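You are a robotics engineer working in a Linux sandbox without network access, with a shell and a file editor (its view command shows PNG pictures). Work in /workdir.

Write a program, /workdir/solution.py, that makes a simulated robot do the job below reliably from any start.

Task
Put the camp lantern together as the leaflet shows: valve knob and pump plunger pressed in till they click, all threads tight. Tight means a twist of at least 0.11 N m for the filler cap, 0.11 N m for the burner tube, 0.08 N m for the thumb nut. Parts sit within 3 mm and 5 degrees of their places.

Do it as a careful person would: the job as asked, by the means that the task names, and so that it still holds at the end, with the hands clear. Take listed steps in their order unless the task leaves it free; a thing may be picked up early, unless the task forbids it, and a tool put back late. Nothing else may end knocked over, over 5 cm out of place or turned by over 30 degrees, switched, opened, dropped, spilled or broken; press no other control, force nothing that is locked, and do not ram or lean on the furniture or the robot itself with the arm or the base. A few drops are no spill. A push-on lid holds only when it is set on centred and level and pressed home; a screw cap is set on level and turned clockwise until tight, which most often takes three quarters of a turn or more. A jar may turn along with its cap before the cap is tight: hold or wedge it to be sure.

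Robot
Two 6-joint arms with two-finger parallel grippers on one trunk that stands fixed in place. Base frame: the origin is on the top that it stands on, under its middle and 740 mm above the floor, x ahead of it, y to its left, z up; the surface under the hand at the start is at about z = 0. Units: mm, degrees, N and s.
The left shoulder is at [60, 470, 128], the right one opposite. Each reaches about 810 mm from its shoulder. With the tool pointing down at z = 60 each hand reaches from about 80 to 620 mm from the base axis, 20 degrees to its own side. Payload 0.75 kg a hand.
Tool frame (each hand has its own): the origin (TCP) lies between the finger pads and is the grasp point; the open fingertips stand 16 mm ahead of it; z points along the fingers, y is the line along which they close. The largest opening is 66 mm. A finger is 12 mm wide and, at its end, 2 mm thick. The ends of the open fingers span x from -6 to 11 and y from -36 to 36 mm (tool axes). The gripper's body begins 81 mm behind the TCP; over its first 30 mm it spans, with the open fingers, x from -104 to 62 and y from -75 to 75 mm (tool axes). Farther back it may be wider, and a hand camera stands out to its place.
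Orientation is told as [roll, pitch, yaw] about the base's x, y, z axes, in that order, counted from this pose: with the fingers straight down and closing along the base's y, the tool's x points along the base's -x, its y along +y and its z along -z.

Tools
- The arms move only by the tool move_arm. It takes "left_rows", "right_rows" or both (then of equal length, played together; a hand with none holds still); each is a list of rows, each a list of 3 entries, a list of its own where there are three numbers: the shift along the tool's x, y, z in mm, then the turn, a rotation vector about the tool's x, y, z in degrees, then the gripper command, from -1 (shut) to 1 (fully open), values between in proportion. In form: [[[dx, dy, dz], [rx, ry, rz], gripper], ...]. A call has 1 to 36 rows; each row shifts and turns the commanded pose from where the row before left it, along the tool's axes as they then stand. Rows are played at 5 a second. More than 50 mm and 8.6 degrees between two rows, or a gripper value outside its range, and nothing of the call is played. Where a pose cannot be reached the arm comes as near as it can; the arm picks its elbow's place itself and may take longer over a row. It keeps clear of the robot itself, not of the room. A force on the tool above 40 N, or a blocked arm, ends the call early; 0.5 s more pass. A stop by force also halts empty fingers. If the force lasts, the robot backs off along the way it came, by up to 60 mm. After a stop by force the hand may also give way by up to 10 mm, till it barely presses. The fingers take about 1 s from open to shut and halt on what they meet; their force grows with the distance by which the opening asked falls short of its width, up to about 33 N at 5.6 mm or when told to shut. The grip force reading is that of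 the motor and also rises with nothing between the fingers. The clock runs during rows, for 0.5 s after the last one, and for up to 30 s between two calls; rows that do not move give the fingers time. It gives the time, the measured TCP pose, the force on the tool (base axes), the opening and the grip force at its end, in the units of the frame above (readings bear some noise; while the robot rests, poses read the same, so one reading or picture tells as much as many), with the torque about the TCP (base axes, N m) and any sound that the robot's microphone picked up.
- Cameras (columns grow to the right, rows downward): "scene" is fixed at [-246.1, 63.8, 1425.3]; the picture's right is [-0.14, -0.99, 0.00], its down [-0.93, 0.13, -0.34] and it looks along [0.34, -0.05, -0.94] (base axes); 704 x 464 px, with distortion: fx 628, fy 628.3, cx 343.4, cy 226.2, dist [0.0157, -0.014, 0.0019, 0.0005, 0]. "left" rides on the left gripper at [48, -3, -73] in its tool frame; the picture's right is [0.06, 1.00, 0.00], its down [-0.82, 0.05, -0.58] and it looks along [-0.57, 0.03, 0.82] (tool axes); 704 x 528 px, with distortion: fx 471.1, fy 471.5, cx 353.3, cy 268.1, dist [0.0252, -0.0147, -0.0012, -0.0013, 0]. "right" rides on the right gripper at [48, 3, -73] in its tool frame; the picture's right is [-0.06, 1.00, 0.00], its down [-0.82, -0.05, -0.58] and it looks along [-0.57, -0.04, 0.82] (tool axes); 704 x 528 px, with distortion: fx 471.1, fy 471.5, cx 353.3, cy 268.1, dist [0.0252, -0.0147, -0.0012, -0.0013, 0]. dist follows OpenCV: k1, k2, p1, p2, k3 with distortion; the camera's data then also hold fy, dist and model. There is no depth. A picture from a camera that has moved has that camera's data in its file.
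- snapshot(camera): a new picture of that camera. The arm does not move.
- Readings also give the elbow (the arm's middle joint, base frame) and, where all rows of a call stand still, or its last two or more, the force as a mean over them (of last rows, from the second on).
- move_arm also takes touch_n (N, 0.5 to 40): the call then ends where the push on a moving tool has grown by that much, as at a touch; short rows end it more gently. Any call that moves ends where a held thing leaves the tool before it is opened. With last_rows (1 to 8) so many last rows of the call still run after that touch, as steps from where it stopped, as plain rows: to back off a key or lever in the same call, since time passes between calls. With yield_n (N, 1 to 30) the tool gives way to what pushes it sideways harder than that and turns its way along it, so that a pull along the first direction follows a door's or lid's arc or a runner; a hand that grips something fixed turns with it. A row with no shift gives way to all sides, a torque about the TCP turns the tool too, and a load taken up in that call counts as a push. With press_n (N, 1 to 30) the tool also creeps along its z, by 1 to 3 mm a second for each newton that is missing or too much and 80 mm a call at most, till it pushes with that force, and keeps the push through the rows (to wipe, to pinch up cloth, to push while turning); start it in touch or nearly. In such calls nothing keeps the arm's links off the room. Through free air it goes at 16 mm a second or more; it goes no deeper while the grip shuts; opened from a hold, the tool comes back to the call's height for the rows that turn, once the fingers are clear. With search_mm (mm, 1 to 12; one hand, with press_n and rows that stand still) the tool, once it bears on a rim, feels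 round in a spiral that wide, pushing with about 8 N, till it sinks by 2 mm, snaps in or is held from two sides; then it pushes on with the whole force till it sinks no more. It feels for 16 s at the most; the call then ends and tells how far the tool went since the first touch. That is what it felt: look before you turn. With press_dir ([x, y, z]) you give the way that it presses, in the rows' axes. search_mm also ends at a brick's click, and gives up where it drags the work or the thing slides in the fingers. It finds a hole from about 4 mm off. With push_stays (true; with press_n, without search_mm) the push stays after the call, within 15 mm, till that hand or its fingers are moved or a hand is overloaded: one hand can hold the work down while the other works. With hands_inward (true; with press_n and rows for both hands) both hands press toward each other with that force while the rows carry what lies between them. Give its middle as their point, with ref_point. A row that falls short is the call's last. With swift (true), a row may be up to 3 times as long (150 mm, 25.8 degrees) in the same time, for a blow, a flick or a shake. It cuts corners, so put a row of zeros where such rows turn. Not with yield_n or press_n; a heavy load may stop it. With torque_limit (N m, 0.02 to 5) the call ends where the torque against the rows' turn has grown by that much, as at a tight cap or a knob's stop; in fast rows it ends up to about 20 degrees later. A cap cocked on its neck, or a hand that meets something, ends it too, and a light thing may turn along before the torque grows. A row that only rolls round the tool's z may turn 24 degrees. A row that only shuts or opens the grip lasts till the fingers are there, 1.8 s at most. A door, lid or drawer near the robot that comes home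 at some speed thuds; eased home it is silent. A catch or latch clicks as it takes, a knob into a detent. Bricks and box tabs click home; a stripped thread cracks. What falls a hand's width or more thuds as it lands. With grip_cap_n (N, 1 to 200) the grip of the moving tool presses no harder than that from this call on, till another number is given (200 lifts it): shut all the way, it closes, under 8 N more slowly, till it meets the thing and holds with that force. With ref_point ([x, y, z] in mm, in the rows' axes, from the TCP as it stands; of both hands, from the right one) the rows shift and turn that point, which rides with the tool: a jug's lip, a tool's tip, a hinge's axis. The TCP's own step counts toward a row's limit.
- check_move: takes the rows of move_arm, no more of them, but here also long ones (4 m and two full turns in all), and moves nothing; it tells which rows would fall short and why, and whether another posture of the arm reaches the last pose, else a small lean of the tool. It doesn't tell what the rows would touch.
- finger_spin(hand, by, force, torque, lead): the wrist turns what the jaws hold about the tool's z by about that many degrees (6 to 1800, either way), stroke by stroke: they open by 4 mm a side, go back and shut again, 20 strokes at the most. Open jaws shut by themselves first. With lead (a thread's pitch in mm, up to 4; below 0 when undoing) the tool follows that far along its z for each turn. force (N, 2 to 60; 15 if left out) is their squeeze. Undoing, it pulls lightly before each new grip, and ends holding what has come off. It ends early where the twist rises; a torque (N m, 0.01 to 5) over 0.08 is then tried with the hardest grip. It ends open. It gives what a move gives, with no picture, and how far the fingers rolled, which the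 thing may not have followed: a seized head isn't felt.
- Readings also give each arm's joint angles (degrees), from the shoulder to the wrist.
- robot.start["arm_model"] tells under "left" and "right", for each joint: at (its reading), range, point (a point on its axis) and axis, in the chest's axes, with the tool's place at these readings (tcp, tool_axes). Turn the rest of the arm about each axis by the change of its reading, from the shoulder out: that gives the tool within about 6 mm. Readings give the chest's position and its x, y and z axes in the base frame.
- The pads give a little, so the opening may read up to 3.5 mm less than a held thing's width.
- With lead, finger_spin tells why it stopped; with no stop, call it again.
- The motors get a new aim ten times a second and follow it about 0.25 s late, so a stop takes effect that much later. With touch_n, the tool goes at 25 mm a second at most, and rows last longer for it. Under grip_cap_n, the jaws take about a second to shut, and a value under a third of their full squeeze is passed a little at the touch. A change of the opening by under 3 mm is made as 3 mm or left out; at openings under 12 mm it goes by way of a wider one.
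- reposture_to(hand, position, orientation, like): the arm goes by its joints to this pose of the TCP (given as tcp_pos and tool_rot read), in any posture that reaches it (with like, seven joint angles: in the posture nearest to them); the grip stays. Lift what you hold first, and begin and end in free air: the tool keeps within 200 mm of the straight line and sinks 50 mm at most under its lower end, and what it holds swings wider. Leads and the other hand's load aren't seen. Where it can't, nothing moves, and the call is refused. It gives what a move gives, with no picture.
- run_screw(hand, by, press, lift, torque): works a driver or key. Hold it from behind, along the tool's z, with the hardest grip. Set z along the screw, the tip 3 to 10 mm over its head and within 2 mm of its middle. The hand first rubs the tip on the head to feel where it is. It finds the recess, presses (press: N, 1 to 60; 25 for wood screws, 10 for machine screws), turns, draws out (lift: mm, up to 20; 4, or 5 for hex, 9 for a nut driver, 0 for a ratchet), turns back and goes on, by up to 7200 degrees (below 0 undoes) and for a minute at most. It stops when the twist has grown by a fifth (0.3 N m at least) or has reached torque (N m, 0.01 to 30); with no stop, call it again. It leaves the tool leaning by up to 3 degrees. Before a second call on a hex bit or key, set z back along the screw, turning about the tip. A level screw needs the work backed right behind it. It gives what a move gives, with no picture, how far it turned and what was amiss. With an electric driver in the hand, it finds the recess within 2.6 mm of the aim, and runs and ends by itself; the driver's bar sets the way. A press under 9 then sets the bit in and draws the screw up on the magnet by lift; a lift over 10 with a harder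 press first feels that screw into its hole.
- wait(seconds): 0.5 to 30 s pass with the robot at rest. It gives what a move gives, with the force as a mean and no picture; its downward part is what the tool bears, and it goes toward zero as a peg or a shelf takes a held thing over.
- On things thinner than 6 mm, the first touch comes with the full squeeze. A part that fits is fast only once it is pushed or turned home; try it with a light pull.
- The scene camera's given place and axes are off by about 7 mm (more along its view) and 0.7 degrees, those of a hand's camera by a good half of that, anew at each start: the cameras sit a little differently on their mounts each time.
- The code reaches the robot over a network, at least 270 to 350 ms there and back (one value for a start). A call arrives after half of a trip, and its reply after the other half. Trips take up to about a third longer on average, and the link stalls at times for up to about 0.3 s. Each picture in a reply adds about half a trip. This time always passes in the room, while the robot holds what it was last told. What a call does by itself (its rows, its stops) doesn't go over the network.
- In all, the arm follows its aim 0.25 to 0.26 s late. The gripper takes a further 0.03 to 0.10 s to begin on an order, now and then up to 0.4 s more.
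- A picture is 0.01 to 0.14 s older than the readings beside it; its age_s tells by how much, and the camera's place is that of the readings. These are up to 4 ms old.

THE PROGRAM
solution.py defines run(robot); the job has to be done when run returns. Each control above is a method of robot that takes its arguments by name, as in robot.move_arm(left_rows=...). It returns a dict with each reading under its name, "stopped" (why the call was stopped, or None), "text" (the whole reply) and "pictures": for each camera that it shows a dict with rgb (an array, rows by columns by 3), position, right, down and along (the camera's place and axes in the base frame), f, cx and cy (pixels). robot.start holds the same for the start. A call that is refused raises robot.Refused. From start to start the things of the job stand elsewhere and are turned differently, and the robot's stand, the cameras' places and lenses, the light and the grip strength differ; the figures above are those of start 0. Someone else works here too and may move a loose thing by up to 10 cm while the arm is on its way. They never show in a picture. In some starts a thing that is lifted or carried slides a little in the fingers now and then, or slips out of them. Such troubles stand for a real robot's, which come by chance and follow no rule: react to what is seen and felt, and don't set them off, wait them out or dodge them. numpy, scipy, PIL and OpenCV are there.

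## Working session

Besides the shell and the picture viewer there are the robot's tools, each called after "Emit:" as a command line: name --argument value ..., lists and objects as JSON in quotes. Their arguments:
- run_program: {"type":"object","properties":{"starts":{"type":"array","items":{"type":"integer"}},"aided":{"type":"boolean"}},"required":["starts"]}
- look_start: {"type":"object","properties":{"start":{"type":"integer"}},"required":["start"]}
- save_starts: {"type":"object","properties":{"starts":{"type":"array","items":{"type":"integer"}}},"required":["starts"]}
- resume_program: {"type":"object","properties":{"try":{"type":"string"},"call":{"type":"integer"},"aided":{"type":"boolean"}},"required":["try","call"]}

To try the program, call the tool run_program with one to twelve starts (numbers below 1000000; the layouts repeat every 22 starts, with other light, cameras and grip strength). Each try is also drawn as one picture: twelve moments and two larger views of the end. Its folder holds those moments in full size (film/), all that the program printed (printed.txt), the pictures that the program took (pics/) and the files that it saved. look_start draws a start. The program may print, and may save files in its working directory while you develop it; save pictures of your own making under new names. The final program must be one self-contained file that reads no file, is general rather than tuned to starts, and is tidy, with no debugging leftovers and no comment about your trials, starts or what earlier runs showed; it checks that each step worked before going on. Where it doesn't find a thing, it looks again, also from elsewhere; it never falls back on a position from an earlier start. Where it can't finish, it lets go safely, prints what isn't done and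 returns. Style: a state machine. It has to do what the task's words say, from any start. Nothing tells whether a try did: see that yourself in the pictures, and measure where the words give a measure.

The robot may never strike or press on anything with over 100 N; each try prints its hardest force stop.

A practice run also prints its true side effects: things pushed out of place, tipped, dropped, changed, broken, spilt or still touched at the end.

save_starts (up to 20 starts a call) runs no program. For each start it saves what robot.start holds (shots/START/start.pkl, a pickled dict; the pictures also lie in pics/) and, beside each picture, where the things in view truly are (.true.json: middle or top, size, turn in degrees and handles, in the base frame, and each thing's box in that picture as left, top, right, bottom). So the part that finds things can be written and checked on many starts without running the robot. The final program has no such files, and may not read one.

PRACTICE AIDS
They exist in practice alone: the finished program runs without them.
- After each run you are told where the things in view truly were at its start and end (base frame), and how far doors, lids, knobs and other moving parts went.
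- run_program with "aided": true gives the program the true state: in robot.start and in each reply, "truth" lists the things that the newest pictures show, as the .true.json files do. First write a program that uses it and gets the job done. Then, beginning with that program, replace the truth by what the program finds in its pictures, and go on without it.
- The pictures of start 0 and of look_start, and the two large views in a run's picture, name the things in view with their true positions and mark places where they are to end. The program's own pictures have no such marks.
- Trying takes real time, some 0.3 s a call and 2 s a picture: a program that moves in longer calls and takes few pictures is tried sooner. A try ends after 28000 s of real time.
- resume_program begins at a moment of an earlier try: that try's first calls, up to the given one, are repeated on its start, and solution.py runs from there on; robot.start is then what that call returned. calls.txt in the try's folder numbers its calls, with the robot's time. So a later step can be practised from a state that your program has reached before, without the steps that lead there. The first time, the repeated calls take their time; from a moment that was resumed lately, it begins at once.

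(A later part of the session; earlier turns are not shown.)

View /workdir/dev/a.png

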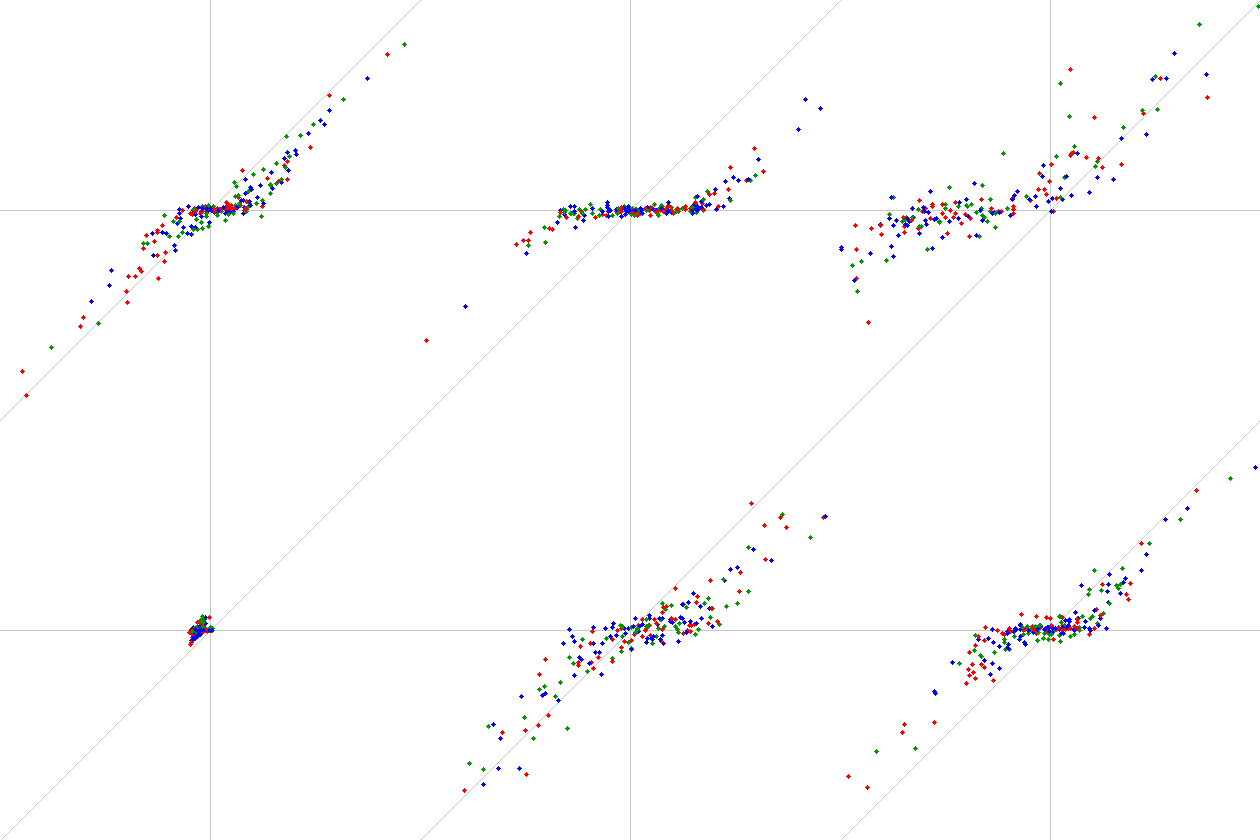

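```bash
cd /workdir; ls; wc -l src/*.py dev/*.py
```

```text
dev
pics
runs
shots
solution.py
src
start0
    87 src/10_head.py
   226 src/20_shapes.py
   107 src/30_chain.py
   197 src/40_view.py
   239 src/50_world.py
    88 src/60_room.py
   172 src/70_arm.py
   291 src/80_plan.py
    42 src/85_eyes.py
   235 src/90_job.py
    37 dev/base.py
    71 dev/cal1.py
    25 dev/cal2.py
    17 dev/cal3.py
     1 dev/cfg.py
    10 dev/cl.py
    16 dev/e1.py
    39 dev/e2.py
    42 dev/e3.py
    49 dev/e4.py
    38 dev/e5.py
    31 dev/evid.py
    21 dev/evid2.py
    13 dev/fing.py
    33 dev/fing2.py
    32 dev/fing3.py
    16 dev/fric.py
    12 dev/grid.py
    76 dev/harness.py
    39 dev/kin.py
    23 dev/kin0.py
    11 dev/mont.py
    25 dev/prof.py
  1684 dev/sol.py
    26 dev/t1.py
    12 dev/t2.py
    17 dev/t3.py
    11 dev/t4.py
    18 dev/t5.py
     9 dev/t6.py
     8 dev/t7.py
    21 dev/t8.py
    14 dev/tab.py
    77 dev/tools.py
    25 dev/vis0.py
    83 dev/vis1.py
     6 dev/z.py
  4372 total
```

```bash
cd /workdir; cat src/10_head.py src/20_shapes.py src/30_chain.py
```

```text
"""Assemble the camp lantern in the order of its leaflet.

The parts are found by fitting the outlines of their known shapes to the hand
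cameras' pictures. The same fit calibrates both arms, whose readings are off by
millimetres and degrees. The right hand builds the lantern; the left hand
passes it what lies out of its reach. Units: mm, degrees, N, s.
"""
import functools
import itertools
from dataclasses import dataclass

import cv2
import numpy as np
from scipy.spatial import cKDTree
from scipy.spatial.transform import Rotation

RAD = np.pi / 180
X, Y, Z = np.eye(3)
norm = np.linalg.norm


# ---------------------------------------------------------------- rigid motions

def pose(pos=(0, 0, 0), rot=None):
    out = np.eye(4)
    out[:3, 3] = pos
    if rot is not None:
        out[:3, :3] = rot
    return out


def turn(vector):
    """The pose that turns by a rotation vector given in degrees."""
    return pose(rot=cv2.Rodrigues(np.asarray(vector, float) * RAD)[0])


def inverse(frame):
    return pose(-frame[:3, :3].T @ frame[:3, 3], frame[:3, :3].T)


def carry(frame, points):
    return np.asarray(points, float) @ frame[:3, :3].T + frame[:3, 3]


def motion(step):
    """The pose made of a shift and a rotation vector."""
    return pose(step[:3]) @ turn(step[3:])


def step_of(frame):
    return np.r_[frame[:3, 3], Rotation.from_matrix(frame[:3, :3]).as_rotvec(degrees=True)]


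def adjoint(frame):
    """Maps a small motion told in a frame to the same motion told in its parent."""
    rot, (x, y, z) = frame[:3, :3], frame[:3, 3]
    out = np.zeros((6, 6))
    out[:3, :3] = out[3:, 3:] = rot
    out[:3, 3:] = np.array([[0, -z, y], [z, 0, -x], [-y, x, 0]]) @ rot * RAD
    return out


def unit(vectors):
    return vectors / np.maximum(norm(vectors, axis=-1, keepdims=True), 1e-9)


def angle_between(a, b):
    return np.arccos(np.clip(unit(a) @ unit(b), -1, 1)) / RAD


def swing(a, b):
    """The least turn that takes direction a to direction b."""
    axis = np.cross(a, b)
    if norm(axis) < 1e-9:
        axis = np.cross(a, X if abs(a[0]) < 0.9 else Y)
    return turn(unit(axis) * angle_between(a, b))


def turned_about(frame, point, rotation):
    return pose(point) @ rotation @ pose(-np.asarray(point)) @ frame


def hand_pose(pos, yaw=0.0, pitch=0.0, roll=0.0):
    """A tool pose in the robot's own terms; all angles zero is straight down."""
    return pose(pos) @ turn(Z * yaw) @ turn(Y * pitch) @ turn(X * roll) @ turn(Y * 180)


# ----------------------------------------------------------------------- shapes

class Lathe:
    """A solid of revolution about z.

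    The profile runs (radius, height) from the bottom outward, up and inward.
    Each stretch has a colour letter; at the corners listed as soft only the
    outline shows, and no crease.
    """

    def __init__(self, profile, colours, soft=(), at=(0, 0)):
        self.profile = np.array(profile, float)
        self.colours, self.soft, self.at = colours, soft, np.r_[at, 0.0]
        self.sides = np.diff(self.profile, axis=0)
        self.normals = unit(np.c_[self.sides[:, 1], -self.sides[:, 0]])

    def ring(self, radius, height, angles):
        return self.at + np.c_[radius * np.cos(angles), radius * np.sin(angles),
                               height + 0 * angles]

    def facing(self, side, corner, angles, eye):
        radius, height = self.profile[corner]
        outward = eye[0] * np.cos(angles) + eye[1] * np.sin(angles) - radius
        return self.normals[side, 0] * outward + self.normals[side, 1] * (eye[2] - height) > 0

    def edges(self, eye, spacing):
        """Points and directions of the creases and outlines seen from eye."""
        eye = eye - self.at
        points, directions = [], []
        for i in range(1, len(self.sides)):
            radius, height = self.profile[i] + 0.02 * unit(self.normals[i - 1] + self.normals[i])
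            angles = circle(radius, spacing)
            below, above = self.facing(i - 1, i, angles, eye), self.facing(i, i, angles, eye)
            angles = angles[below != above if i in self.soft else below | above]
            points.append(self.ring(radius, height, angles))
            directions.append(np.c_[-np.sin(angles), np.cos(angles), 0 * angles])
        for start, side, normal in zip(self.profile, self.sides, self.normals):
            count = int(norm(side) / spacing + 0.5)
            reach = normal[0] * np.hypot(*eye[:2])
            offset = normal @ (start - [0, eye[2]])
            if count == 0 or normal[0] < 0.05 or abs(offset) >= reach:
                continue
            line = start + 0.05 * normal + (np.arange(count)[:, None] + 0.5) / count * side
            for sign in (-1, 1):
                angle = np.arctan2(eye[1], eye[0]) + sign * np.arccos(offset / reach)
                points.append(self.ring(*line.T, np.full(count, angle)))
                along = unit(np.r_[side[0] * np.cos(angle), side[0] * np.sin(angle), side[1]])
                directions.append(np.tile(along, (count, 1)))
        return np.vstack(points), np.vstack(directions)

    def faces(self, spacing):
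        """Points spread over the surface, their normals and their colour letters."""
        points, normals, colours = [], [], []
        for start, side, normal, colour in zip(self.profile, self.sides, self.normals, self.colours):
            count = max(1, round(norm(side) / spacing))
            for k in range(count):
                radius, height = start + 0.05 * normal + (k + 0.5) / count * side
                angles = circle(radius, spacing)
                points.append(self.ring(radius, height, angles))
                normals.append(self.ring(*normal, angles) - self.at)
                colours += colour * len(angles)
        return np.vstack(points), np.vstack(normals), np.array(colours)

    def corners(self):
        return np.vstack([self.ring(radius, height, circle(radius, 7)) for radius, height in self.profile])

    def hides(self, eye, points):
        """Which points have this solid between them and the eye."""
        rays = unit(eye - points)
        span = norm(eye - points, axis=1)[:, None]
        points = points - self.at
        rise = np.where(abs(self.sides[:, 1]) < 1e-3, 1e-3, self.sides[:, 1])
        slope = self.sides[:, 0] / rise
        height = points[:, 2:] - self.profile[:-1, 1]
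        radius, growth = self.profile[:-1, 0] + slope * height, slope * rays[:, 2:]
        a = (rays[:, :2] ** 2).sum(1)[:, None] - growth ** 2 + 1e-12
        b = (rays[:, :2] * points[:, :2]).sum(1)[:, None] - radius * growth
        c = (points[:, :2] ** 2).sum(1)[:, None] - radius ** 2
        square = b * b - a * c
        root = np.sqrt(np.maximum(square, 0))
        hit = np.zeros(len(points), bool)
        for far in ((-b - root) / a, (-b + root) / a):
            share = (height + far * rays[:, 2:]) / rise
            hit |= ((square > 0) & (far > 0.8) & (far < span) & (share >= 0) & (share <= 1)).any(1)
        return hit

    def distance(self, points):
        """Signed distance from the surface, below zero inside."""
        points = points - self.at
        flat = np.c_[np.hypot(points[:, 0], points[:, 1]), points[:, 2]]
        starts = self.profile
        sides = np.roll(starts, -1, 0) - starts
        rel = flat[:, None] - starts
        share = np.clip((rel * sides).sum(2) / ((sides ** 2).sum(1) + 1e-9), 0, 1)
        gap = norm(rel - share[..., None] * sides, axis=2).min(1)
        level = (rel[..., 1] < 0) != (rel[..., 1] < sides[:, 1])
        left = rel[..., 0] < sides[:, 0] * rel[..., 1] / np.where(sides[:, 1] == 0, 1, sides[:, 1])
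        return np.where((level & left).sum(1) % 2, -gap, gap)


class Plate:
    """A flat board, centred on z and standing on z = 0."""

    def __init__(self, length, width, height, colour):
        self.half, self.height, self.colour = np.array([length, width]) / 2, height, colour

    def edges(self, eye, spacing):
        points, directions = [], []
        for out in (X, Y, -X, -Y):
            along = np.cross(Z, out)
            reach, half = abs(out[:2]) @ self.half, abs(along[:2]) @ self.half
            height = 0.0 if eye @ out > reach else self.height
            steps = np.arange(4 - half, half - 4, spacing)[:, None]
            points.append(out * reach + Z * height + steps * along)
            directions.append(np.tile(along, (len(steps), 1)))
        return np.vstack(points), np.vstack(directions)

    def faces(self, spacing):
        xs, ys = (np.linspace(5 - half, half - 5, int(2 * half / spacing)) for half in self.half)
        points = np.array([(x, y, self.height) for x in xs for y in ys])
        return points, np.tile(Z, (len(points), 1)), np.full(len(points), self.colour)

    def corners(self):
        return np.array(list(itertools.product(*np.outer(self.half, (-1, 1)), (0, self.height))))

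    def hides(self, eye, points):
        return np.zeros(len(points), bool)

    def distance(self, points):
        out = np.c_[abs(points[:, :2]) - self.half, points[:, 2] - self.height]
        return norm(np.maximum(out, 0), axis=1) + np.minimum(out.max(1), 0)


def circle(radius, spacing):
    return np.linspace(0, 2 * np.pi, max(8, int(2 * np.pi * radius / spacing)), endpoint=False)


class Shape:
    """The solids that make up one thing, in its own frame with the origin under its middle."""

    def __init__(self, radius, height, *solids, clear=False):
        self.radius, self.height, self.solids, self.clear = radius, height, solids, clear
        self.middle = Z * height / 2
        self.bound = np.hypot(radius, height / 2)
        faces = [solid.faces(max(4.0, radius / 7)) for solid in solids]
        self.skin, self.normals, self.colours = (np.concatenate(part) for part in zip(*faces))
        self.flat = isinstance(solids[0], Plate)
        self.hull = np.vstack([self.skin[::2]] + [solid.corners() for solid in solids])

    def edges(self, eye, spacing):
        found = [solid.edges(eye, spacing) for solid in self.solids]
        points, directions = (np.vstack(part) for part in zip(*found))
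        seen = ~self.hides(eye, points)
        return points[seen], directions[seen]

    def hides(self, eye, points):
        return np.any([solid.hides(eye, points) for solid in self.solids], axis=0)

    def distance(self, points):
        return np.min([solid.distance(points) for solid in self.solids], axis=0)

    def rim_distance(self, points):
        """For a board, how far outside its rim points are, seen from above."""
        return (abs(points[:, :2]) - self.solids[0].half).max(1)

    def outer_distance(self, points):
        """A lower bound on the distance from the cylinder that holds the shape."""
        return np.maximum(norm(points[:, :2], axis=1) - self.radius,
                          abs(points[:, 2] - self.height / 2) - self.height / 2)


# Colour letters: Green, bLue, Brass, Red, Steel or white, Dark, wOod, leaTher, "-" for any.
PUMP_HOLE, FILLER_NECK, VALVE_STEM = (53, 0), (-53, 0), (0, -54)
SHAPES = {
    "tank": Shape(
        75, 140,
        Lathe([(0, 0), (75, 0), (75, 61), (73, 66.5), (69.4, 70), (25, 70), (25, 75), (22.5, 77),
               (9, 77), (9, 112), (4, 112), (4, 139), (3, 140), (0, 140)],
              "-GGGGGGGBBBBB", soft=(2, 3, 6, 10, 11, 12)),
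        Lathe([(0, 70), (9.8, 70), (9.8, 81.5), (8.5, 83), (7.2, 83), (0, 83)], "-BBB-",
              soft=(2, 3), at=FILLER_NECK),
        Lathe([(0, 70), (4, 70), (4, 83), (3, 84), (0, 84)], "-BBB", soft=(2, 3), at=VALVE_STEM),
        Lathe([(8, 70.1), (7.6, 70.1), (0, 70.1)], "-D", at=PUMP_HOLE)),
    "pump plunger": Shape(
        11, 75,
        Lathe([(0, 0), (5.6, 0), (7, 1.8), (7, 11.3), (3, 11.3), (3, 47.7), (7, 47.7), (7, 57),
               (11, 57), (11, 73.5), (9.5, 75), (0, 75)], "TTTTSSSDDDD", soft=(1, 2, 9, 10))),
    "valve knob": Shape(
        13, 20, Lathe([(0, 0), (13, 0), (13, 18), (11, 20), (0, 20)], "RRRR")),
    "filler cap": Shape(
        15, 19, Lathe([(0, 0), (15, 0), (15, 17), (13, 19), (0, 19)], "BBBB")),
    "steel collar": Shape(
        28, 42, Lathe([(25.3, 1), (25.3, 0), (28, 0), (28, 42), (25.3, 42), (25.3, 1)], "-SSS-")),
    "burner pan": Shape(
        56, 14,
        Lathe([(4.6, 0), (56, 0), (56, 11.5), (53.6, 11.5), (53.6, 2.5), (40, 2.5), (40, 6), (38, 6),
               (38, 2.5), (14, 2.5), (14, 14), (4.6, 14), (4.6, 1)], "SSSSSSSSSSS-", soft=(6, 8))),
    "burner tube": Shape(
        12, 130,
        Lathe([(0, 0), (12, 0), (12, 20), (7, 20), (7, 83.5), (5.3, 86), (3.2, 86), (3.2, 129),
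               (2, 130), (0, 130)], "BBBBBBBBB", soft=(5, 6, 7, 8))),
    "mesh mantle": Shape(
        17, 45,
        Lathe([(7.5, 1), (7.5, 0), (14, 0), (17, 8), (17, 37), (14, 45), (7.5, 45), (7.5, 1)],
              "-SSSSS-", soft=(3, 4))),
    "lantern globe": Shape(
        44, 100, Lathe([(41, 0), (44, 0), (44, 100), (41, 100), (41, 1)], "----"), clear=True),
    "globe guard": Shape(
        51, 94,
        Lathe([(47.7, 81), (47.7, 80), (51, 80), (51, 94), (47.7, 94), (47.7, 81)], "-SSSS"),
        Lathe([(47.7, 0), (51, 0), (51, 14), (47.7, 14), (47.7, 1)], "SSSS")),
    "lantern hood": Shape(
        64, 25,
        Lathe([(3.8, 0), (64, 0), (64, 3), (26, 11), (26, 22), (23, 25), (3.8, 25), (3.8, 1)],
              "-GGGGG-", soft=(1,))),
    "thumb nut": Shape(
        12, 25,
        Lathe([(0, 0), (12, 0), (12, 15), (10.8, 20), (7.5, 23.6), (3.5, 25), (0, 25)], "BBBBBB",
              soft=(3, 4, 5))),
    "plunger stand": Shape(
        13.5, 18, Lathe([(7.6, 0), (13.5, 0), (13.5, 18), (7.6, 18), (7.6, 1)], "OOO-")),
    "green board": Shape(156, 6, Plate(220, 220, 6, "G")),
    "blue board": Shape(209, 6, Plate(290, 300, 6, "L")),
}


# ------------------------------------------------------------------- kinematics

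JOINTS = [0, 1, 3, 4, 5, 6]            # the six that move, among the seven readings
TOOL_IN_FLANGE = turn(Y * 90)[:3, :3]


class Chain:
    """One arm's links, and what has been learned about the errors of its readings."""

    # Unknowns: the camera on its mount (6), the joints' zeros (6), the foot's shift (3), sag (1).
    DOUBT = np.array([5, 5, 5, 0.6, 0.6, 0.6, 0.8, 0.8, 0.8, 2.5, 2.5, 2.5, 6, 6, 3, 0.08])
    DRIFT = np.array([0, 0, 0, 0, 0, 0, 0.003, 0.005, 0.005, 0.01, 0.01, 0.01, 0.04, 0.04, 0.04, 0])

    def __init__(self, start, side):
        model = start["arm_model"][side]
        points = np.array(model["point"])[JOINTS]
        self.side = side
        self.shoulder = points[1] + start["chest position"]
        self.upper, self.fore = norm(points[2] - points[1]), norm(points[4] - points[2])
        self.hand = norm(model["tcp"] - points[4])
        rise = points[2] - points[1]
        self.lean = np.arctan2(rise[2], np.hypot(*rise[:2])) + model["at"][1] * RAD
        mirror = np.sign(model["axis"][0][2])
        self.signs = np.array([mirror, 1, 1, mirror, 1, mirror])
        self.low, self.high = np.array(model["range"])[JOINTS].T
        self.given_mount = inverse(read_pose(start, side)) @ camera_pose(start["pictures"][side])
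        self.errors = np.r_[np.zeros(15), -0.1]

    def links(self, joints):
        """The tool's pose, and each joint's axis and a point on it."""
        a = joints * self.signs
        plane = turn(Z * a[0])[:3, :3]
        slope = self.lean - a[1] * RAD
        elbow = self.shoulder + plane @ [np.cos(slope), 0, np.sin(slope)] * self.upper
        fore = plane @ turn(Y * (a[1] + a[2] - 90))[:3, :3]
        wrist = elbow + fore[:, 0] * self.fore
        rolled = fore @ turn(X * a[3])[:3, :3]
        flange = rolled @ turn(Y * a[4])[:3, :3] @ turn(X * a[5])[:3, :3]
        axes = np.array([Z, plane[:, 1], plane[:, 1], fore[:, 0], rolled[:, 1], flange[:, 0]])
        points = np.array([self.shoulder, self.shoulder, elbow, wrist, wrist, wrist])
        tool = pose(wrist + flange[:, 0] * self.hand, flange @ TOOL_IN_FLANGE)
        return tool, axes * self.signs[:, None], points

    def solve(self, tool, stretch=False):
        """The joint angles that give a tool pose, or None where it is too far."""
        wrist = tool[:3, 3] - tool[:3, 2] * self.hand - self.shoulder
        out, span = np.hypot(*wrist[:2]), norm(wrist)
        bend = (self.upper ** 2 + span ** 2 - self.fore ** 2) / (2 * self.upper * span)
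        if bend > 1 and not stretch:
            return None
        heading = np.arctan2(wrist[1], wrist[0]) / RAD
        slope = np.arctan2(wrist[2], out) + np.arccos(min(bend, 1))
        dip = np.arctan2(self.upper * np.sin(slope) - wrist[2], out - self.upper * np.cos(slope)) / RAD
        rest = (turn(Z * heading) @ turn(Y * dip))[:3, :3].T @ tool[:3, :3] @ TOOL_IN_FLANGE.T
        shoulder = (self.lean - slope) / RAD
        return self.signs * [heading, shoulder, dip - shoulder + 90,
                             np.arctan2(rest[1, 0], -rest[2, 0]) / RAD,
                             np.arccos(np.clip(rest[0, 0], -1, 1)) / RAD,
                             np.arctan2(rest[0, 1], rest[0, 2]) / RAD]

    def load(self, joints):
        """Roughly the torque of the hand's and forearm's weight that bends each joint."""
        tool, axes, points = self.links(joints)
        arms = np.cross(tool[:3, 3] - 120 * tool[:3, 2] - points, -Z) / 1000
        return (axes * arms).sum(1) * [0, 0, 5, 9, 9, 0]

    def offsets(self, joints):
        return self.errors[6:12] + self.errors[15] * self.load(joints)

    def tool(self, joints):
        """Where the tool truly is at these readings."""
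        return pose(self.errors[12:15]) @ self.links(joints + self.offsets(joints))[0]

    def tool_slopes(self, joints):
        """How the true tool moves, in the base frame, with each unknown."""
        _, axes, points = self.links(joints + self.offsets(joints))
        out = np.zeros((6, 16))
        out[:3, 6:12] = np.cross(points + self.errors[12:15], axes).T * RAD
        out[3:, 6:12] = axes.T
        out[:3, 12:15] = np.eye(3)
        out[:, 15] = out[:, 6:12] @ self.load(joints)
        return out

    def joints_for(self, tool, margin=4.0):
        """The readings at which the tool is truly at a pose, or None where it can't be."""
        true = self.solve(pose(-self.errors[12:15]) @ tool)
        if true is None:
            return None
        joints = true - self.offsets(true)
        low = np.maximum(self.low + margin, [-180, -180, 22 + 2 * margin, -120, 16 + margin, -180])
        return joints if (joints > low).all() and (joints < self.high - margin).all() else None

    @property
    def mount(self):
        return self.given_mount @ motion(self.errors[:6])


def read_pose(reply, side):
    roll, pitch, yaw = reply[side + "_tool_rot"]
    return hand_pose(reply[side + "_tcp_pos"], yaw, pitch, roll)


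def camera_pose(picture):
    u, _, vt = np.linalg.svd(np.array([picture[axis] for axis in ("right", "down", "along")]).T)
    return pose(picture["position"], u @ vt)
```

```bash
cd /workdir; cat src/40_view.py src/50_world.py
```

```text
# --------------------------------------------------------------------- pictures

def finger_corners(opening, sign):
    """One finger's outline as its camera sees it, from the far root round the tip to the near root."""
    corners = np.array([(-24.2, 6.6, -50), (-0.7, 0, 14.83), (9.2, 0, 14.83), (9.2, 1.77, 14.83),
                        (21.3, 28.2, -45)])
    return (corners + Y * (opening / 2 - 0.08)) * [1, sign, 1]


def finger_edges(opening):
    points, directions = [], []
    for sign in (-1, 1):
        far_root, far_tip, near_tip, outer_tip, near_root = finger_corners(opening, sign)
        for start, end, shares in ((far_root, far_tip, np.linspace(0.35, 0.96, 40)),
                                   (far_tip, near_tip, np.linspace(0.15, 0.85, 14)),
                                   (outer_tip, near_root, np.linspace(0.04, 0.45, 30))):
            points.append(start + shares[:, None] * (end - start))
            directions.append(np.tile(unit(end - start), (len(shares), 1)))
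    return np.vstack(points), np.vstack(directions)


def ramp(values, low, high):
    return np.clip((values - low) / (high - low), 0, 1)


class View:
    """A hand camera's picture, with the arm's readings at that moment."""

    def __init__(self, picture, chain, opening, others=None):
        self.chain, self.opening = chain, opening
        self.joints = {**(others or {}),
                       chain: chain.solve(camera_pose(picture) @ inverse(chain.given_mount))}
        self.focal = np.array([picture["f"], picture.get("fy", picture["f"])])
        self.centre = np.array([picture["cx"], picture["cy"]])
        self.size = np.array(picture["rgb"].shape[1::-1])
        self.image = cv2.GaussianBlur(self.undistorted(picture), (0, 0), 0.8)
        self.slip = np.zeros(6)
        self.mask_fingers()
        self.grain = self.edge_field()
        self.colours = self.colour_maps()

    def undistorted(self, picture):
        matrix = np.vstack([np.c_[np.diag(self.focal), self.centre], Z])
        maps = cv2.initUndistortRectifyMap(matrix, np.array(picture.get("dist", np.zeros(5))), None,
                                           matrix, tuple(self.size.tolist()), cv2.CV_32FC1)
        return cv2.remap(picture["rgb"].astype(np.float32), *maps, cv2.INTER_CUBIC,
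                         borderMode=cv2.BORDER_REPLICATE).clip(0, 255)

    def project(self, points):
        """Pixels of points that are told in the camera's frame."""
        return points[..., :2] / np.maximum(points[..., 2:], 1) * self.focal + self.centre

    def finger_outline(self):
        """Points on the fingers' outlines, their pixels and the outward normals there."""
        points, directions = finger_edges(self.opening)
        back = inverse(self.chain.mount)
        pixels = self.project(carry(back, points))
        normals = unit(self.project(carry(back, points + 0.1 * directions)) - pixels)[:, ::-1] * [-1, 1]
        return points, pixels, normals * -np.sign(points[:, 1:2])

    def mask_fingers(self):
        self.free = np.zeros(self.image.shape[:2], np.uint8)
        self.free[6:-6, 6:-6] = 1
        for sign in (-1, 1):
            outline = self.project(carry(inverse(self.chain.mount), finger_corners(self.opening, sign)))
            ends = [outline[i] + 1500 * unit(outline[i] - outline[j]) for i, j in ((4, 3), (0, 1))]
            outline = np.vstack([outline, ends]).round().astype(np.int32)
            cv2.fillPoly(self.free, [outline], 0)
            cv2.polylines(self.free, [outline], True, 0, 9)

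    def index(self, pixels):
        spots = np.clip(np.rint(pixels), 0, self.size - 1).astype(np.int32)
        return spots[..., 1] * self.size[0] + spots[..., 0]

    def shows(self, pixels):
        return self.free.ravel()[self.index(pixels)] > 0

    def edge_field(self):
        """Edge direction at twice its angle, as a complex number that nears 1 on a clear edge."""
        level = cv2.blur(self.image.mean(2), (5, 5))[..., None] + 20
        gx, gy = (cv2.Sobel(self.image, cv2.CV_32F, dx, 1 - dx) / (8 * level) for dx in (1, 0))
        xx, xy, yy = (cv2.GaussianBlur((a * b).mean(2), (0, 0), 1.0)
                      for a, b in ((gx, gx), (gx, gy), (gy, gy)))
        floor = 0.008 ** 2 + 3 * np.median(xx + yy)
        return ((xx - yy + 2j * xy) / (xx + yy + floor)).astype(np.complex64).ravel()

    def colour_maps(self):
        """For each colour letter, how well each pixel agrees with it, from 0 to 1."""
        logs = np.log(cv2.GaussianBlur(self.image, (0, 0), 1.0) + 8)
        warm, cool, light = logs[..., 0] - logs[..., 1], logs[..., 2] - logs[..., 1], logs[..., 1]
        grey = (abs(warm - 0.02) < 0.12) & (abs(cool + 0.08) < 0.16) & (light > np.log(95))
        if grey.mean() > 0.03:
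            warm, cool = warm - np.median(warm[grey]), cool - np.median(cool[grey])
        else:
            warm, cool = warm - 0.02, cool + 0.08
        plain = ramp(np.hypot(warm, cool), 0.25, 0.14)
        maps = {
            "G": ramp(warm, -0.06, -0.16) * ramp(cool, 0.06, -0.02),
            "L": ramp(cool, 0.1, 0.22) * ramp(warm, 0.0, -0.08) * ramp(warm, -0.65, -0.5),
            "B": ramp(cool, -0.25, -0.45) * ramp(warm, 0.6, 0.45) * ramp(warm, -0.2, -0.08),
            "R": ramp(warm, 0.45, 0.7),
            "S": plain * ramp(light, np.log(45), np.log(70)),
            "D": ramp(light, np.log(100), np.log(70)) * ramp(np.hypot(warm, cool), 0.3, 0.15),
            "O": ramp(warm, 0.02, 0.09) * ramp(cool, -0.06, -0.14) * ramp(cool, -0.6, -0.45),
            "T": ramp(warm, 0.08, 0.2) * ramp(warm, 0.8, 0.6) * ramp(cool, -0.45, -0.3),
        }
        return {letter: (255 * agreement).astype(np.uint8).ravel() for letter, agreement in maps.items()}

    def find_edges(self, pixels, normals, reach):
        """How far along each normal the likeliest edge lies, and how much it counts."""
        steps = np.arange(-reach - 1, reach + 1.01, 0.5)
        line = pixels[:, None] + normals[:, None] * steps[:, None]
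        across = normals[:, None, ::-1] * [-1, 1]
        values = sum(cv2.remap(self.image, (line + side * across).astype(np.float32), None,
                               cv2.INTER_LINEAR, borderMode=cv2.BORDER_REPLICATE)
                     for side in (-1.5, 0, 1.5)) / 3
        slope = norm(values[:, 2:] - values[:, :-2], axis=2) / np.sqrt(3)
        contrast = slope[:, 1:-1] / (values[:, 2:-2].mean(2) + 20)
        peaks = (slope[:, 1:-1] >= slope[:, :-2]) & (slope[:, 1:-1] > slope[:, 2:])
        merit = peaks * np.minimum(contrast, 0.12) * np.exp(-1.4 * (steps[2:-2] / reach) ** 2)
        rows, best = np.arange(len(pixels)), merit.argmax(1)
        a, b, c = (slope[rows, best + k] for k in range(3))
        shifts = steps[best + 2] + np.clip(0.25 * (a - c) / np.minimum(a - 2 * b + c, -1e-6), -0.5, 0.5)
        return shifts, peaks[rows, best] * ramp(contrast[rows, best], 0.01, 0.04)


class Sketch:
    """What a shape at some pose should look like in a view: edge points and coloured spots."""

    def __init__(self, view, shape, seen_at, screens=(), spacing=5.0):
        self.view, self.seen_at = view, seen_at
        eye = inverse(seen_at)[:3, 3]
        points, directions = shape.edges(eye, spacing * norm(eye - shape.middle) / view.focal[0])
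        keep = self.unscreened(points, screens)
        self.points, directions = points[keep], directions[keep]
        self.pixels = self.project(self.points)
        self.normals = unit(self.project(self.points + 0.1 * directions) - self.pixels)[:, ::-1] * [-1, 1]
        front = (unit(eye - shape.skin) * shape.normals).sum(1) > 0.3
        spots = np.flatnonzero(front & (shape.colours != "-"))
        spots = np.concatenate([[]] + [thinned(spots[shape.colours[spots] == letter], 25)
                                       for letter in sorted(set(shape.colours[spots]))]).astype(int)
        spots = spots[~shape.hides(eye, shape.skin[spots]) & self.unscreened(shape.skin[spots], screens)]
        self.spots, self.letters = shape.skin[spots], shape.colours[spots]

    def project(self, points):
        return self.view.project(carry(self.seen_at, points))

    def unscreened(self, points, screens):
        points = carry(self.seen_at, points)
        keep = points[:, 2] > 30
        for shape, seen_at in screens:
            back = inverse(seen_at)
            keep &= ~shape.hides(back[:3, 3], carry(back, points))
        return keep

    def judge(self, move=None, most=150):
        """Agreement with the picture and the share in sight, for each of some moves.

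        move maps points of the shape to their pixels under each move.
        """
        view = self.view
        move = move or (lambda points: self.project(points)[None])
        some = thinned(np.arange(len(self.points)), most)
        at = view.index(move(self.points[some]))
        free = view.free.ravel()[at]
        count = free.sum(1, dtype=np.float32)
        wanted = ((self.normals[some] @ [1, -1j]) ** 2).astype(np.complex64)
        score = ((view.grain[at] * free) @ wanted).real / (count + 3)
        total, weight = 0.7 * 0.1, 0.1
        for letter in set(self.letters):
            at = view.index(move(self.spots[self.letters == letter]))
            free = view.free.ravel()[at]
            spots = free.sum(1, dtype=np.float32)
            total = total + (view.colours[letter][at] * free).sum(1) / 255 / (spots + 2)
            weight = weight + spots / (spots + 2)
        return score * np.minimum(total / weight / 0.7, 1), count / max(len(some), 1)

    def best_shift(self, reach):
        """The shift in the picture, up to reach pixels, at which the sketch agrees best."""
        best = np.zeros(2)
        for step, span in ((max(1.0, reach / 20), reach), (1.0, max(1.0, reach / 20))):
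            shifts = best + grid(span, step)
            score, share = self.judge(lambda points: self.project(points) + shifts[:, None])
            merit = score * ramp(share, 0, 0.8 * share[len(share) // 2] + 1e-6)
            best = shifts[(merit * (1 - 0.15 * (norm(shifts, axis=1) / reach) ** 2)).argmax()]
        return best


def thinned(items, most):
    return items[np.linspace(0, len(items) - 1, most).astype(int)] if len(items) > most else items


def grid(reach, step):
    line = np.arange(-int(reach / step), int(reach / step) + 1) * step
    return np.stack(np.meshgrid(line, line), -1).reshape(-1, 2)


# ------------------------------------------------------------------ world model

class Body:
    """A thing whose pose is estimated: on the table, in a hand (a Chain) or on another Body."""

    def __init__(self, name, slot):
        self.name, self.shape, self.slot = name, SHAPES[name], slot
        self.parent = self.local = None

    @property
    def known(self):
        return self.local is not None

    @property
    def held(self):
        return isinstance(self.parent, Chain)


class World:
    """An iterated Kalman filter over the arms' errors and the poses of all things."""

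    SLIP = np.array([0.25, 0.25, 0.25, 0.04, 0.04, 0.04])   # a camera's error in one view

    def __init__(self, chains):
        self.slots = {chain: slice(16 * i, 16 * i + 16) for i, chain in enumerate(chains)}
        first = 16 * len(chains)
        self.bodies = {name: Body(name, slice(first + 6 * i, first + 6 * i + 6))
                       for i, name in enumerate(SHAPES)}
        self.size = first + 6 * len(SHAPES)
        self.cov = np.diag(np.r_[np.tile(Chain.DOUBT, len(chains)), np.ones(6 * len(SHAPES))] ** 2)
        self.joints = {}

    def __getitem__(self, name):
        return self.bodies[name]

    def known(self):
        return [body for body in self.bodies.values() if body.known]

    def where(self, thing, joints=None):
        """The pose in the base frame of a body or of a chain's tool."""
        if thing is None:
            return np.eye(4)
        if isinstance(thing, Chain):
            return thing.tool((joints or self.joints)[thing])
        return self.where(thing.parent, joints) @ thing.local

    def middle(self, body):
        return carry(self.where(body), body.shape.middle)

    def slopes(self, thing, joints):
        """How a thing moves, in the base frame, with each unknown."""
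        if isinstance(thing, Body):
            out = self.slopes(thing.parent, joints)
            out[:, thing.slot] = adjoint(self.where(thing, joints) @ pose(thing.shape.middle))
            return out
        out = np.zeros((6, self.size))
        if thing is not None:
            out[:, self.slots[thing]] = thing.tool_slopes(joints[thing])
        return out

    def put(self, body, frame, doubt, parent=None):
        """Start a body anew at a pose in the base frame; doubt is told along the base's axes."""
        body.parent, body.local = parent, inverse(self.where(parent)) @ frame
        self.cov[body.slot, :] = self.cov[:, body.slot] = 0
        self.loosen(body, doubt)

    def loosen(self, body, doubt):
        back = adjoint(pose(rot=self.where(body)[:3, :3].T))
        self.cov[body.slot, body.slot] += back @ np.diag(np.square(doubt) + 1e-6) @ back.T

    def drift(self, chain):
        self.cov[self.slots[chain], self.slots[chain]] += np.diag(Chain.DRIFT ** 2)

    def save(self):
        return ({chain: chain.errors for chain in self.slots},
                {body: (body.parent, body.local) for body in self.bodies.values()}, self.cov.copy())

    def restore(self, saved, change=None):
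        errors, places, cov = saved
        change = np.zeros(self.size) if change is None else change
        for chain, slot in self.slots.items():
            chain.errors = errors[chain] + change[slot]
        for body, (body.parent, body.local) in places.items():
            if body.known:
                middle = body.shape.middle
                body.local = body.local @ pose(middle) @ motion(change[body.slot]) @ pose(-middle)
        self.cov = cov.copy()

    def camera(self, view):
        return self.where(view.chain, view.joints) @ view.chain.mount @ motion(view.slip)

    def seen_at(self, view, body):
        return inverse(self.camera(view)) @ self.where(body, view.joints)

    def seen_slopes(self, view, body):
        """How a body, or with None the fingers, moves in a view's frame with each unknown."""
        out = np.zeros((6, self.size))
        if body is not None:
            apart = self.slopes(body, view.joints) - self.slopes(view.chain, view.joints)
            out = adjoint(inverse(self.camera(view))) @ apart
        first = self.slots[view.chain].start
        out[:, first:first + 6] -= np.eye(6)
        return out

    def screens(self, view, shape, seen_at, but=None):
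        """The known things that may hide part of a shape in a view."""
        target, found = carry(seen_at, shape.middle), []
        for body in self.known():
            if body is but or body.shape.clear or body.shape.flat:
                continue
            other = self.seen_at(view, body)
            middle = carry(other, body.shape.middle)
            sizes = [np.arcsin(min(1, s.bound / norm(at))) / RAD
                     for s, at in ((shape, target), (body.shape, middle))]
            if angle_between(target, middle) < sum(sizes):
                found.append((body.shape, other))
        return found

    def sketch(self, view, body):
        """The body as it should look in a view, or None where too little of it is in sight."""
        seen_at = self.seen_at(view, body)
        if not in_front(view, body.shape, seen_at):
            return None
        sketch = Sketch(view, body.shape, seen_at, self.screens(view, body.shape, seen_at, body))
        sketch.share = view.shows(sketch.pixels).sum() / len(Sketch(view, body.shape, seen_at).pixels)
        return sketch if view.shows(sketch.pixels).sum() >= 15 and sketch.share > 0.15 else None

    def score(self, views, body):
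        """How well the views bear out a body's pose, and how much of it they show in all."""
        sketches = [sketch for sketch in (self.sketch(view, body) for view in views) if sketch]
        seen = sum(sketch.share for sketch in sketches)
        return sum(sketch.judge()[0][0] * sketch.share for sketch in sketches) / (seen + 1e-6), seen

    def pixel_doubt(self, view, body):
        middle = carry(self.seen_at(view, body), body.shape.middle)
        moves = pixel_slopes(view, np.tile(middle, (2, 1)), np.eye(2)) @ self.seen_slopes(view, body)
        return np.sqrt(np.linalg.eigvalsh(moves @ self.cov @ moves.T)[-1])

    def match_body(self, view, body, reach, search):
        sketch = self.sketch(view, body)
        if sketch is None:
            return None
        shift = 0
        if search:
            shift = sketch.best_shift(min(3 * self.pixel_doubt(view, body) + 3, 80))
        keep = view.shows(sketch.pixels + shift)
        return matched(view, body, sketch.points[keep], (sketch.pixels + shift)[keep],
                       sketch.normals[keep], reach)

    def match_fingers(self, view, reach):
        points, pixels, normals = view.finger_outline()
        keep = ((pixels > 4) & (pixels < view.size - 5)).all(1)
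        return matched(view, None, points[keep], pixels[keep], normals[keep], reach)

    def find_fingers(self, views):
        """Learn where a camera sits on its hand from the dark outline of the fingers."""
        view, chain = views[0], views[0].chain
        light = np.log(np.max([each.image.mean(2) for each in views], axis=0) + 20).ravel()
        for span, step, gap in ((14, 1.4, 7), (1.5, 0.3, 2.5)):
            points, _, normals = view.finger_outline()
            shifts = np.array(list(itertools.product(np.arange(-span, span + 0.01, step), repeat=3)))
            pixels = view.project(carry(inverse(chain.mount), points[::2]) - shifts[:, None])
            outside, inside = (light[view.index(pixels + sign * gap * normals[::2])] for sign in (1, -1))
            best = np.minimum(outside - inside, 0.6).sum(1).argmax()
            chain.errors = chain.errors + np.r_[shifts[best], np.zeros(13)]
        self.fit(views, [None], (5, 3, 2, 2), search=False)
        for view in views:
            view.mask_fingers()

    def fit(self, views, bodies, reaches=(6, 4, 2.5, 2), search=True):
        """Update all estimates from the edges of some bodies (None: the fingers) in some views."""
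        saved = self.save()
        prior = np.diag(np.r_[np.zeros(self.size), np.tile(self.SLIP ** -2, len(views))])
        prior[:self.size, :self.size] = np.linalg.inv(self.cov)
        change = np.r_[np.zeros(self.size), np.concatenate([view.slip for view in views])]
        information = prior
        for reach in reaches:
            matches = [self.match_body(view, body, reach, search) if body else
                       self.match_fingers(view, reach) for view in views for body in bodies]
            for softness in ((30, 8, 3, 1.5) if search else (2, 1)):
                information, pull = prior.copy(), prior @ change
                for match in filter(None, matches):
                    slopes = np.zeros((6, len(change)))
                    slopes[:, :self.size] = self.seen_slopes(match.view, match.body)
                    if match.body and match.body.parent is not match.view.chain:
                        first = self.size + 6 * views.index(match.view)
                        slopes[:, first:first + 6] = -np.eye(6)
                    seen_at = (self.seen_at(match.view, match.body) if match.body else
                               inverse(match.view.chain.mount))
                    weight, force = match.equations(seen_at, softness * max(0.6, reach / 4))
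                    information += slopes.T @ weight @ slopes
                    pull += slopes.T @ force
                change = change - np.linalg.solve(information, pull)
                self.restore(saved, change)
                for view, slip in zip(views, change[self.size:].reshape(-1, 6)):
                    view.slip = slip
            search = False
        cov = np.linalg.inv(information)[:self.size, :self.size]
        self.cov = (cov + cov.T) / 2


@dataclass
class Match:
    """Points of a body's edges and the picture's edges that they belong to."""
    view: View
    body: Body
    points: np.ndarray
    targets: np.ndarray
    normals: np.ndarray
    weights: np.ndarray

    def equations(self, seen_at, softness):
        points = carry(seen_at, self.points)
        misses = ((self.view.project(points) - self.targets) * self.normals).sum(1)
        weights = self.weights / (1 + (misses / softness) ** 2) ** 2
        weights *= 3 * min(1, 60 / len(points))     # neighbours err together
        slopes = pixel_slopes(self.view, points, self.normals)
        return slopes.T @ (slopes * weights[:, None]), slopes.T @ (weights * misses)


def matched(view, body, points, pixels, normals, reach):
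    if len(points) < 10:
        return None
    shifts, weights = view.find_edges(pixels, normals, reach)
    return Match(view, body, points, pixels + normals * shifts[:, None], normals, weights)


def pixel_slopes(view, points, normals):
    """How far pixels move along their normals with a small motion told in the camera's frame."""
    along = np.c_[normals, -(normals * points[:, :2]).sum(1) / points[:, 2]] * view.focal[0] / points[:, 2:]
    return np.c_[along, np.cross(points, along) * RAD]


def in_front(view, shape, seen_at, extra=0.0):
    middle = carry(seen_at, shape.middle)
    margin = (shape.bound + extra) * view.focal[0] / max(middle[2], 1)
    return middle[2] > 30 and (abs(view.project(middle) - view.size / 2) < view.size / 2 + margin).all()
```

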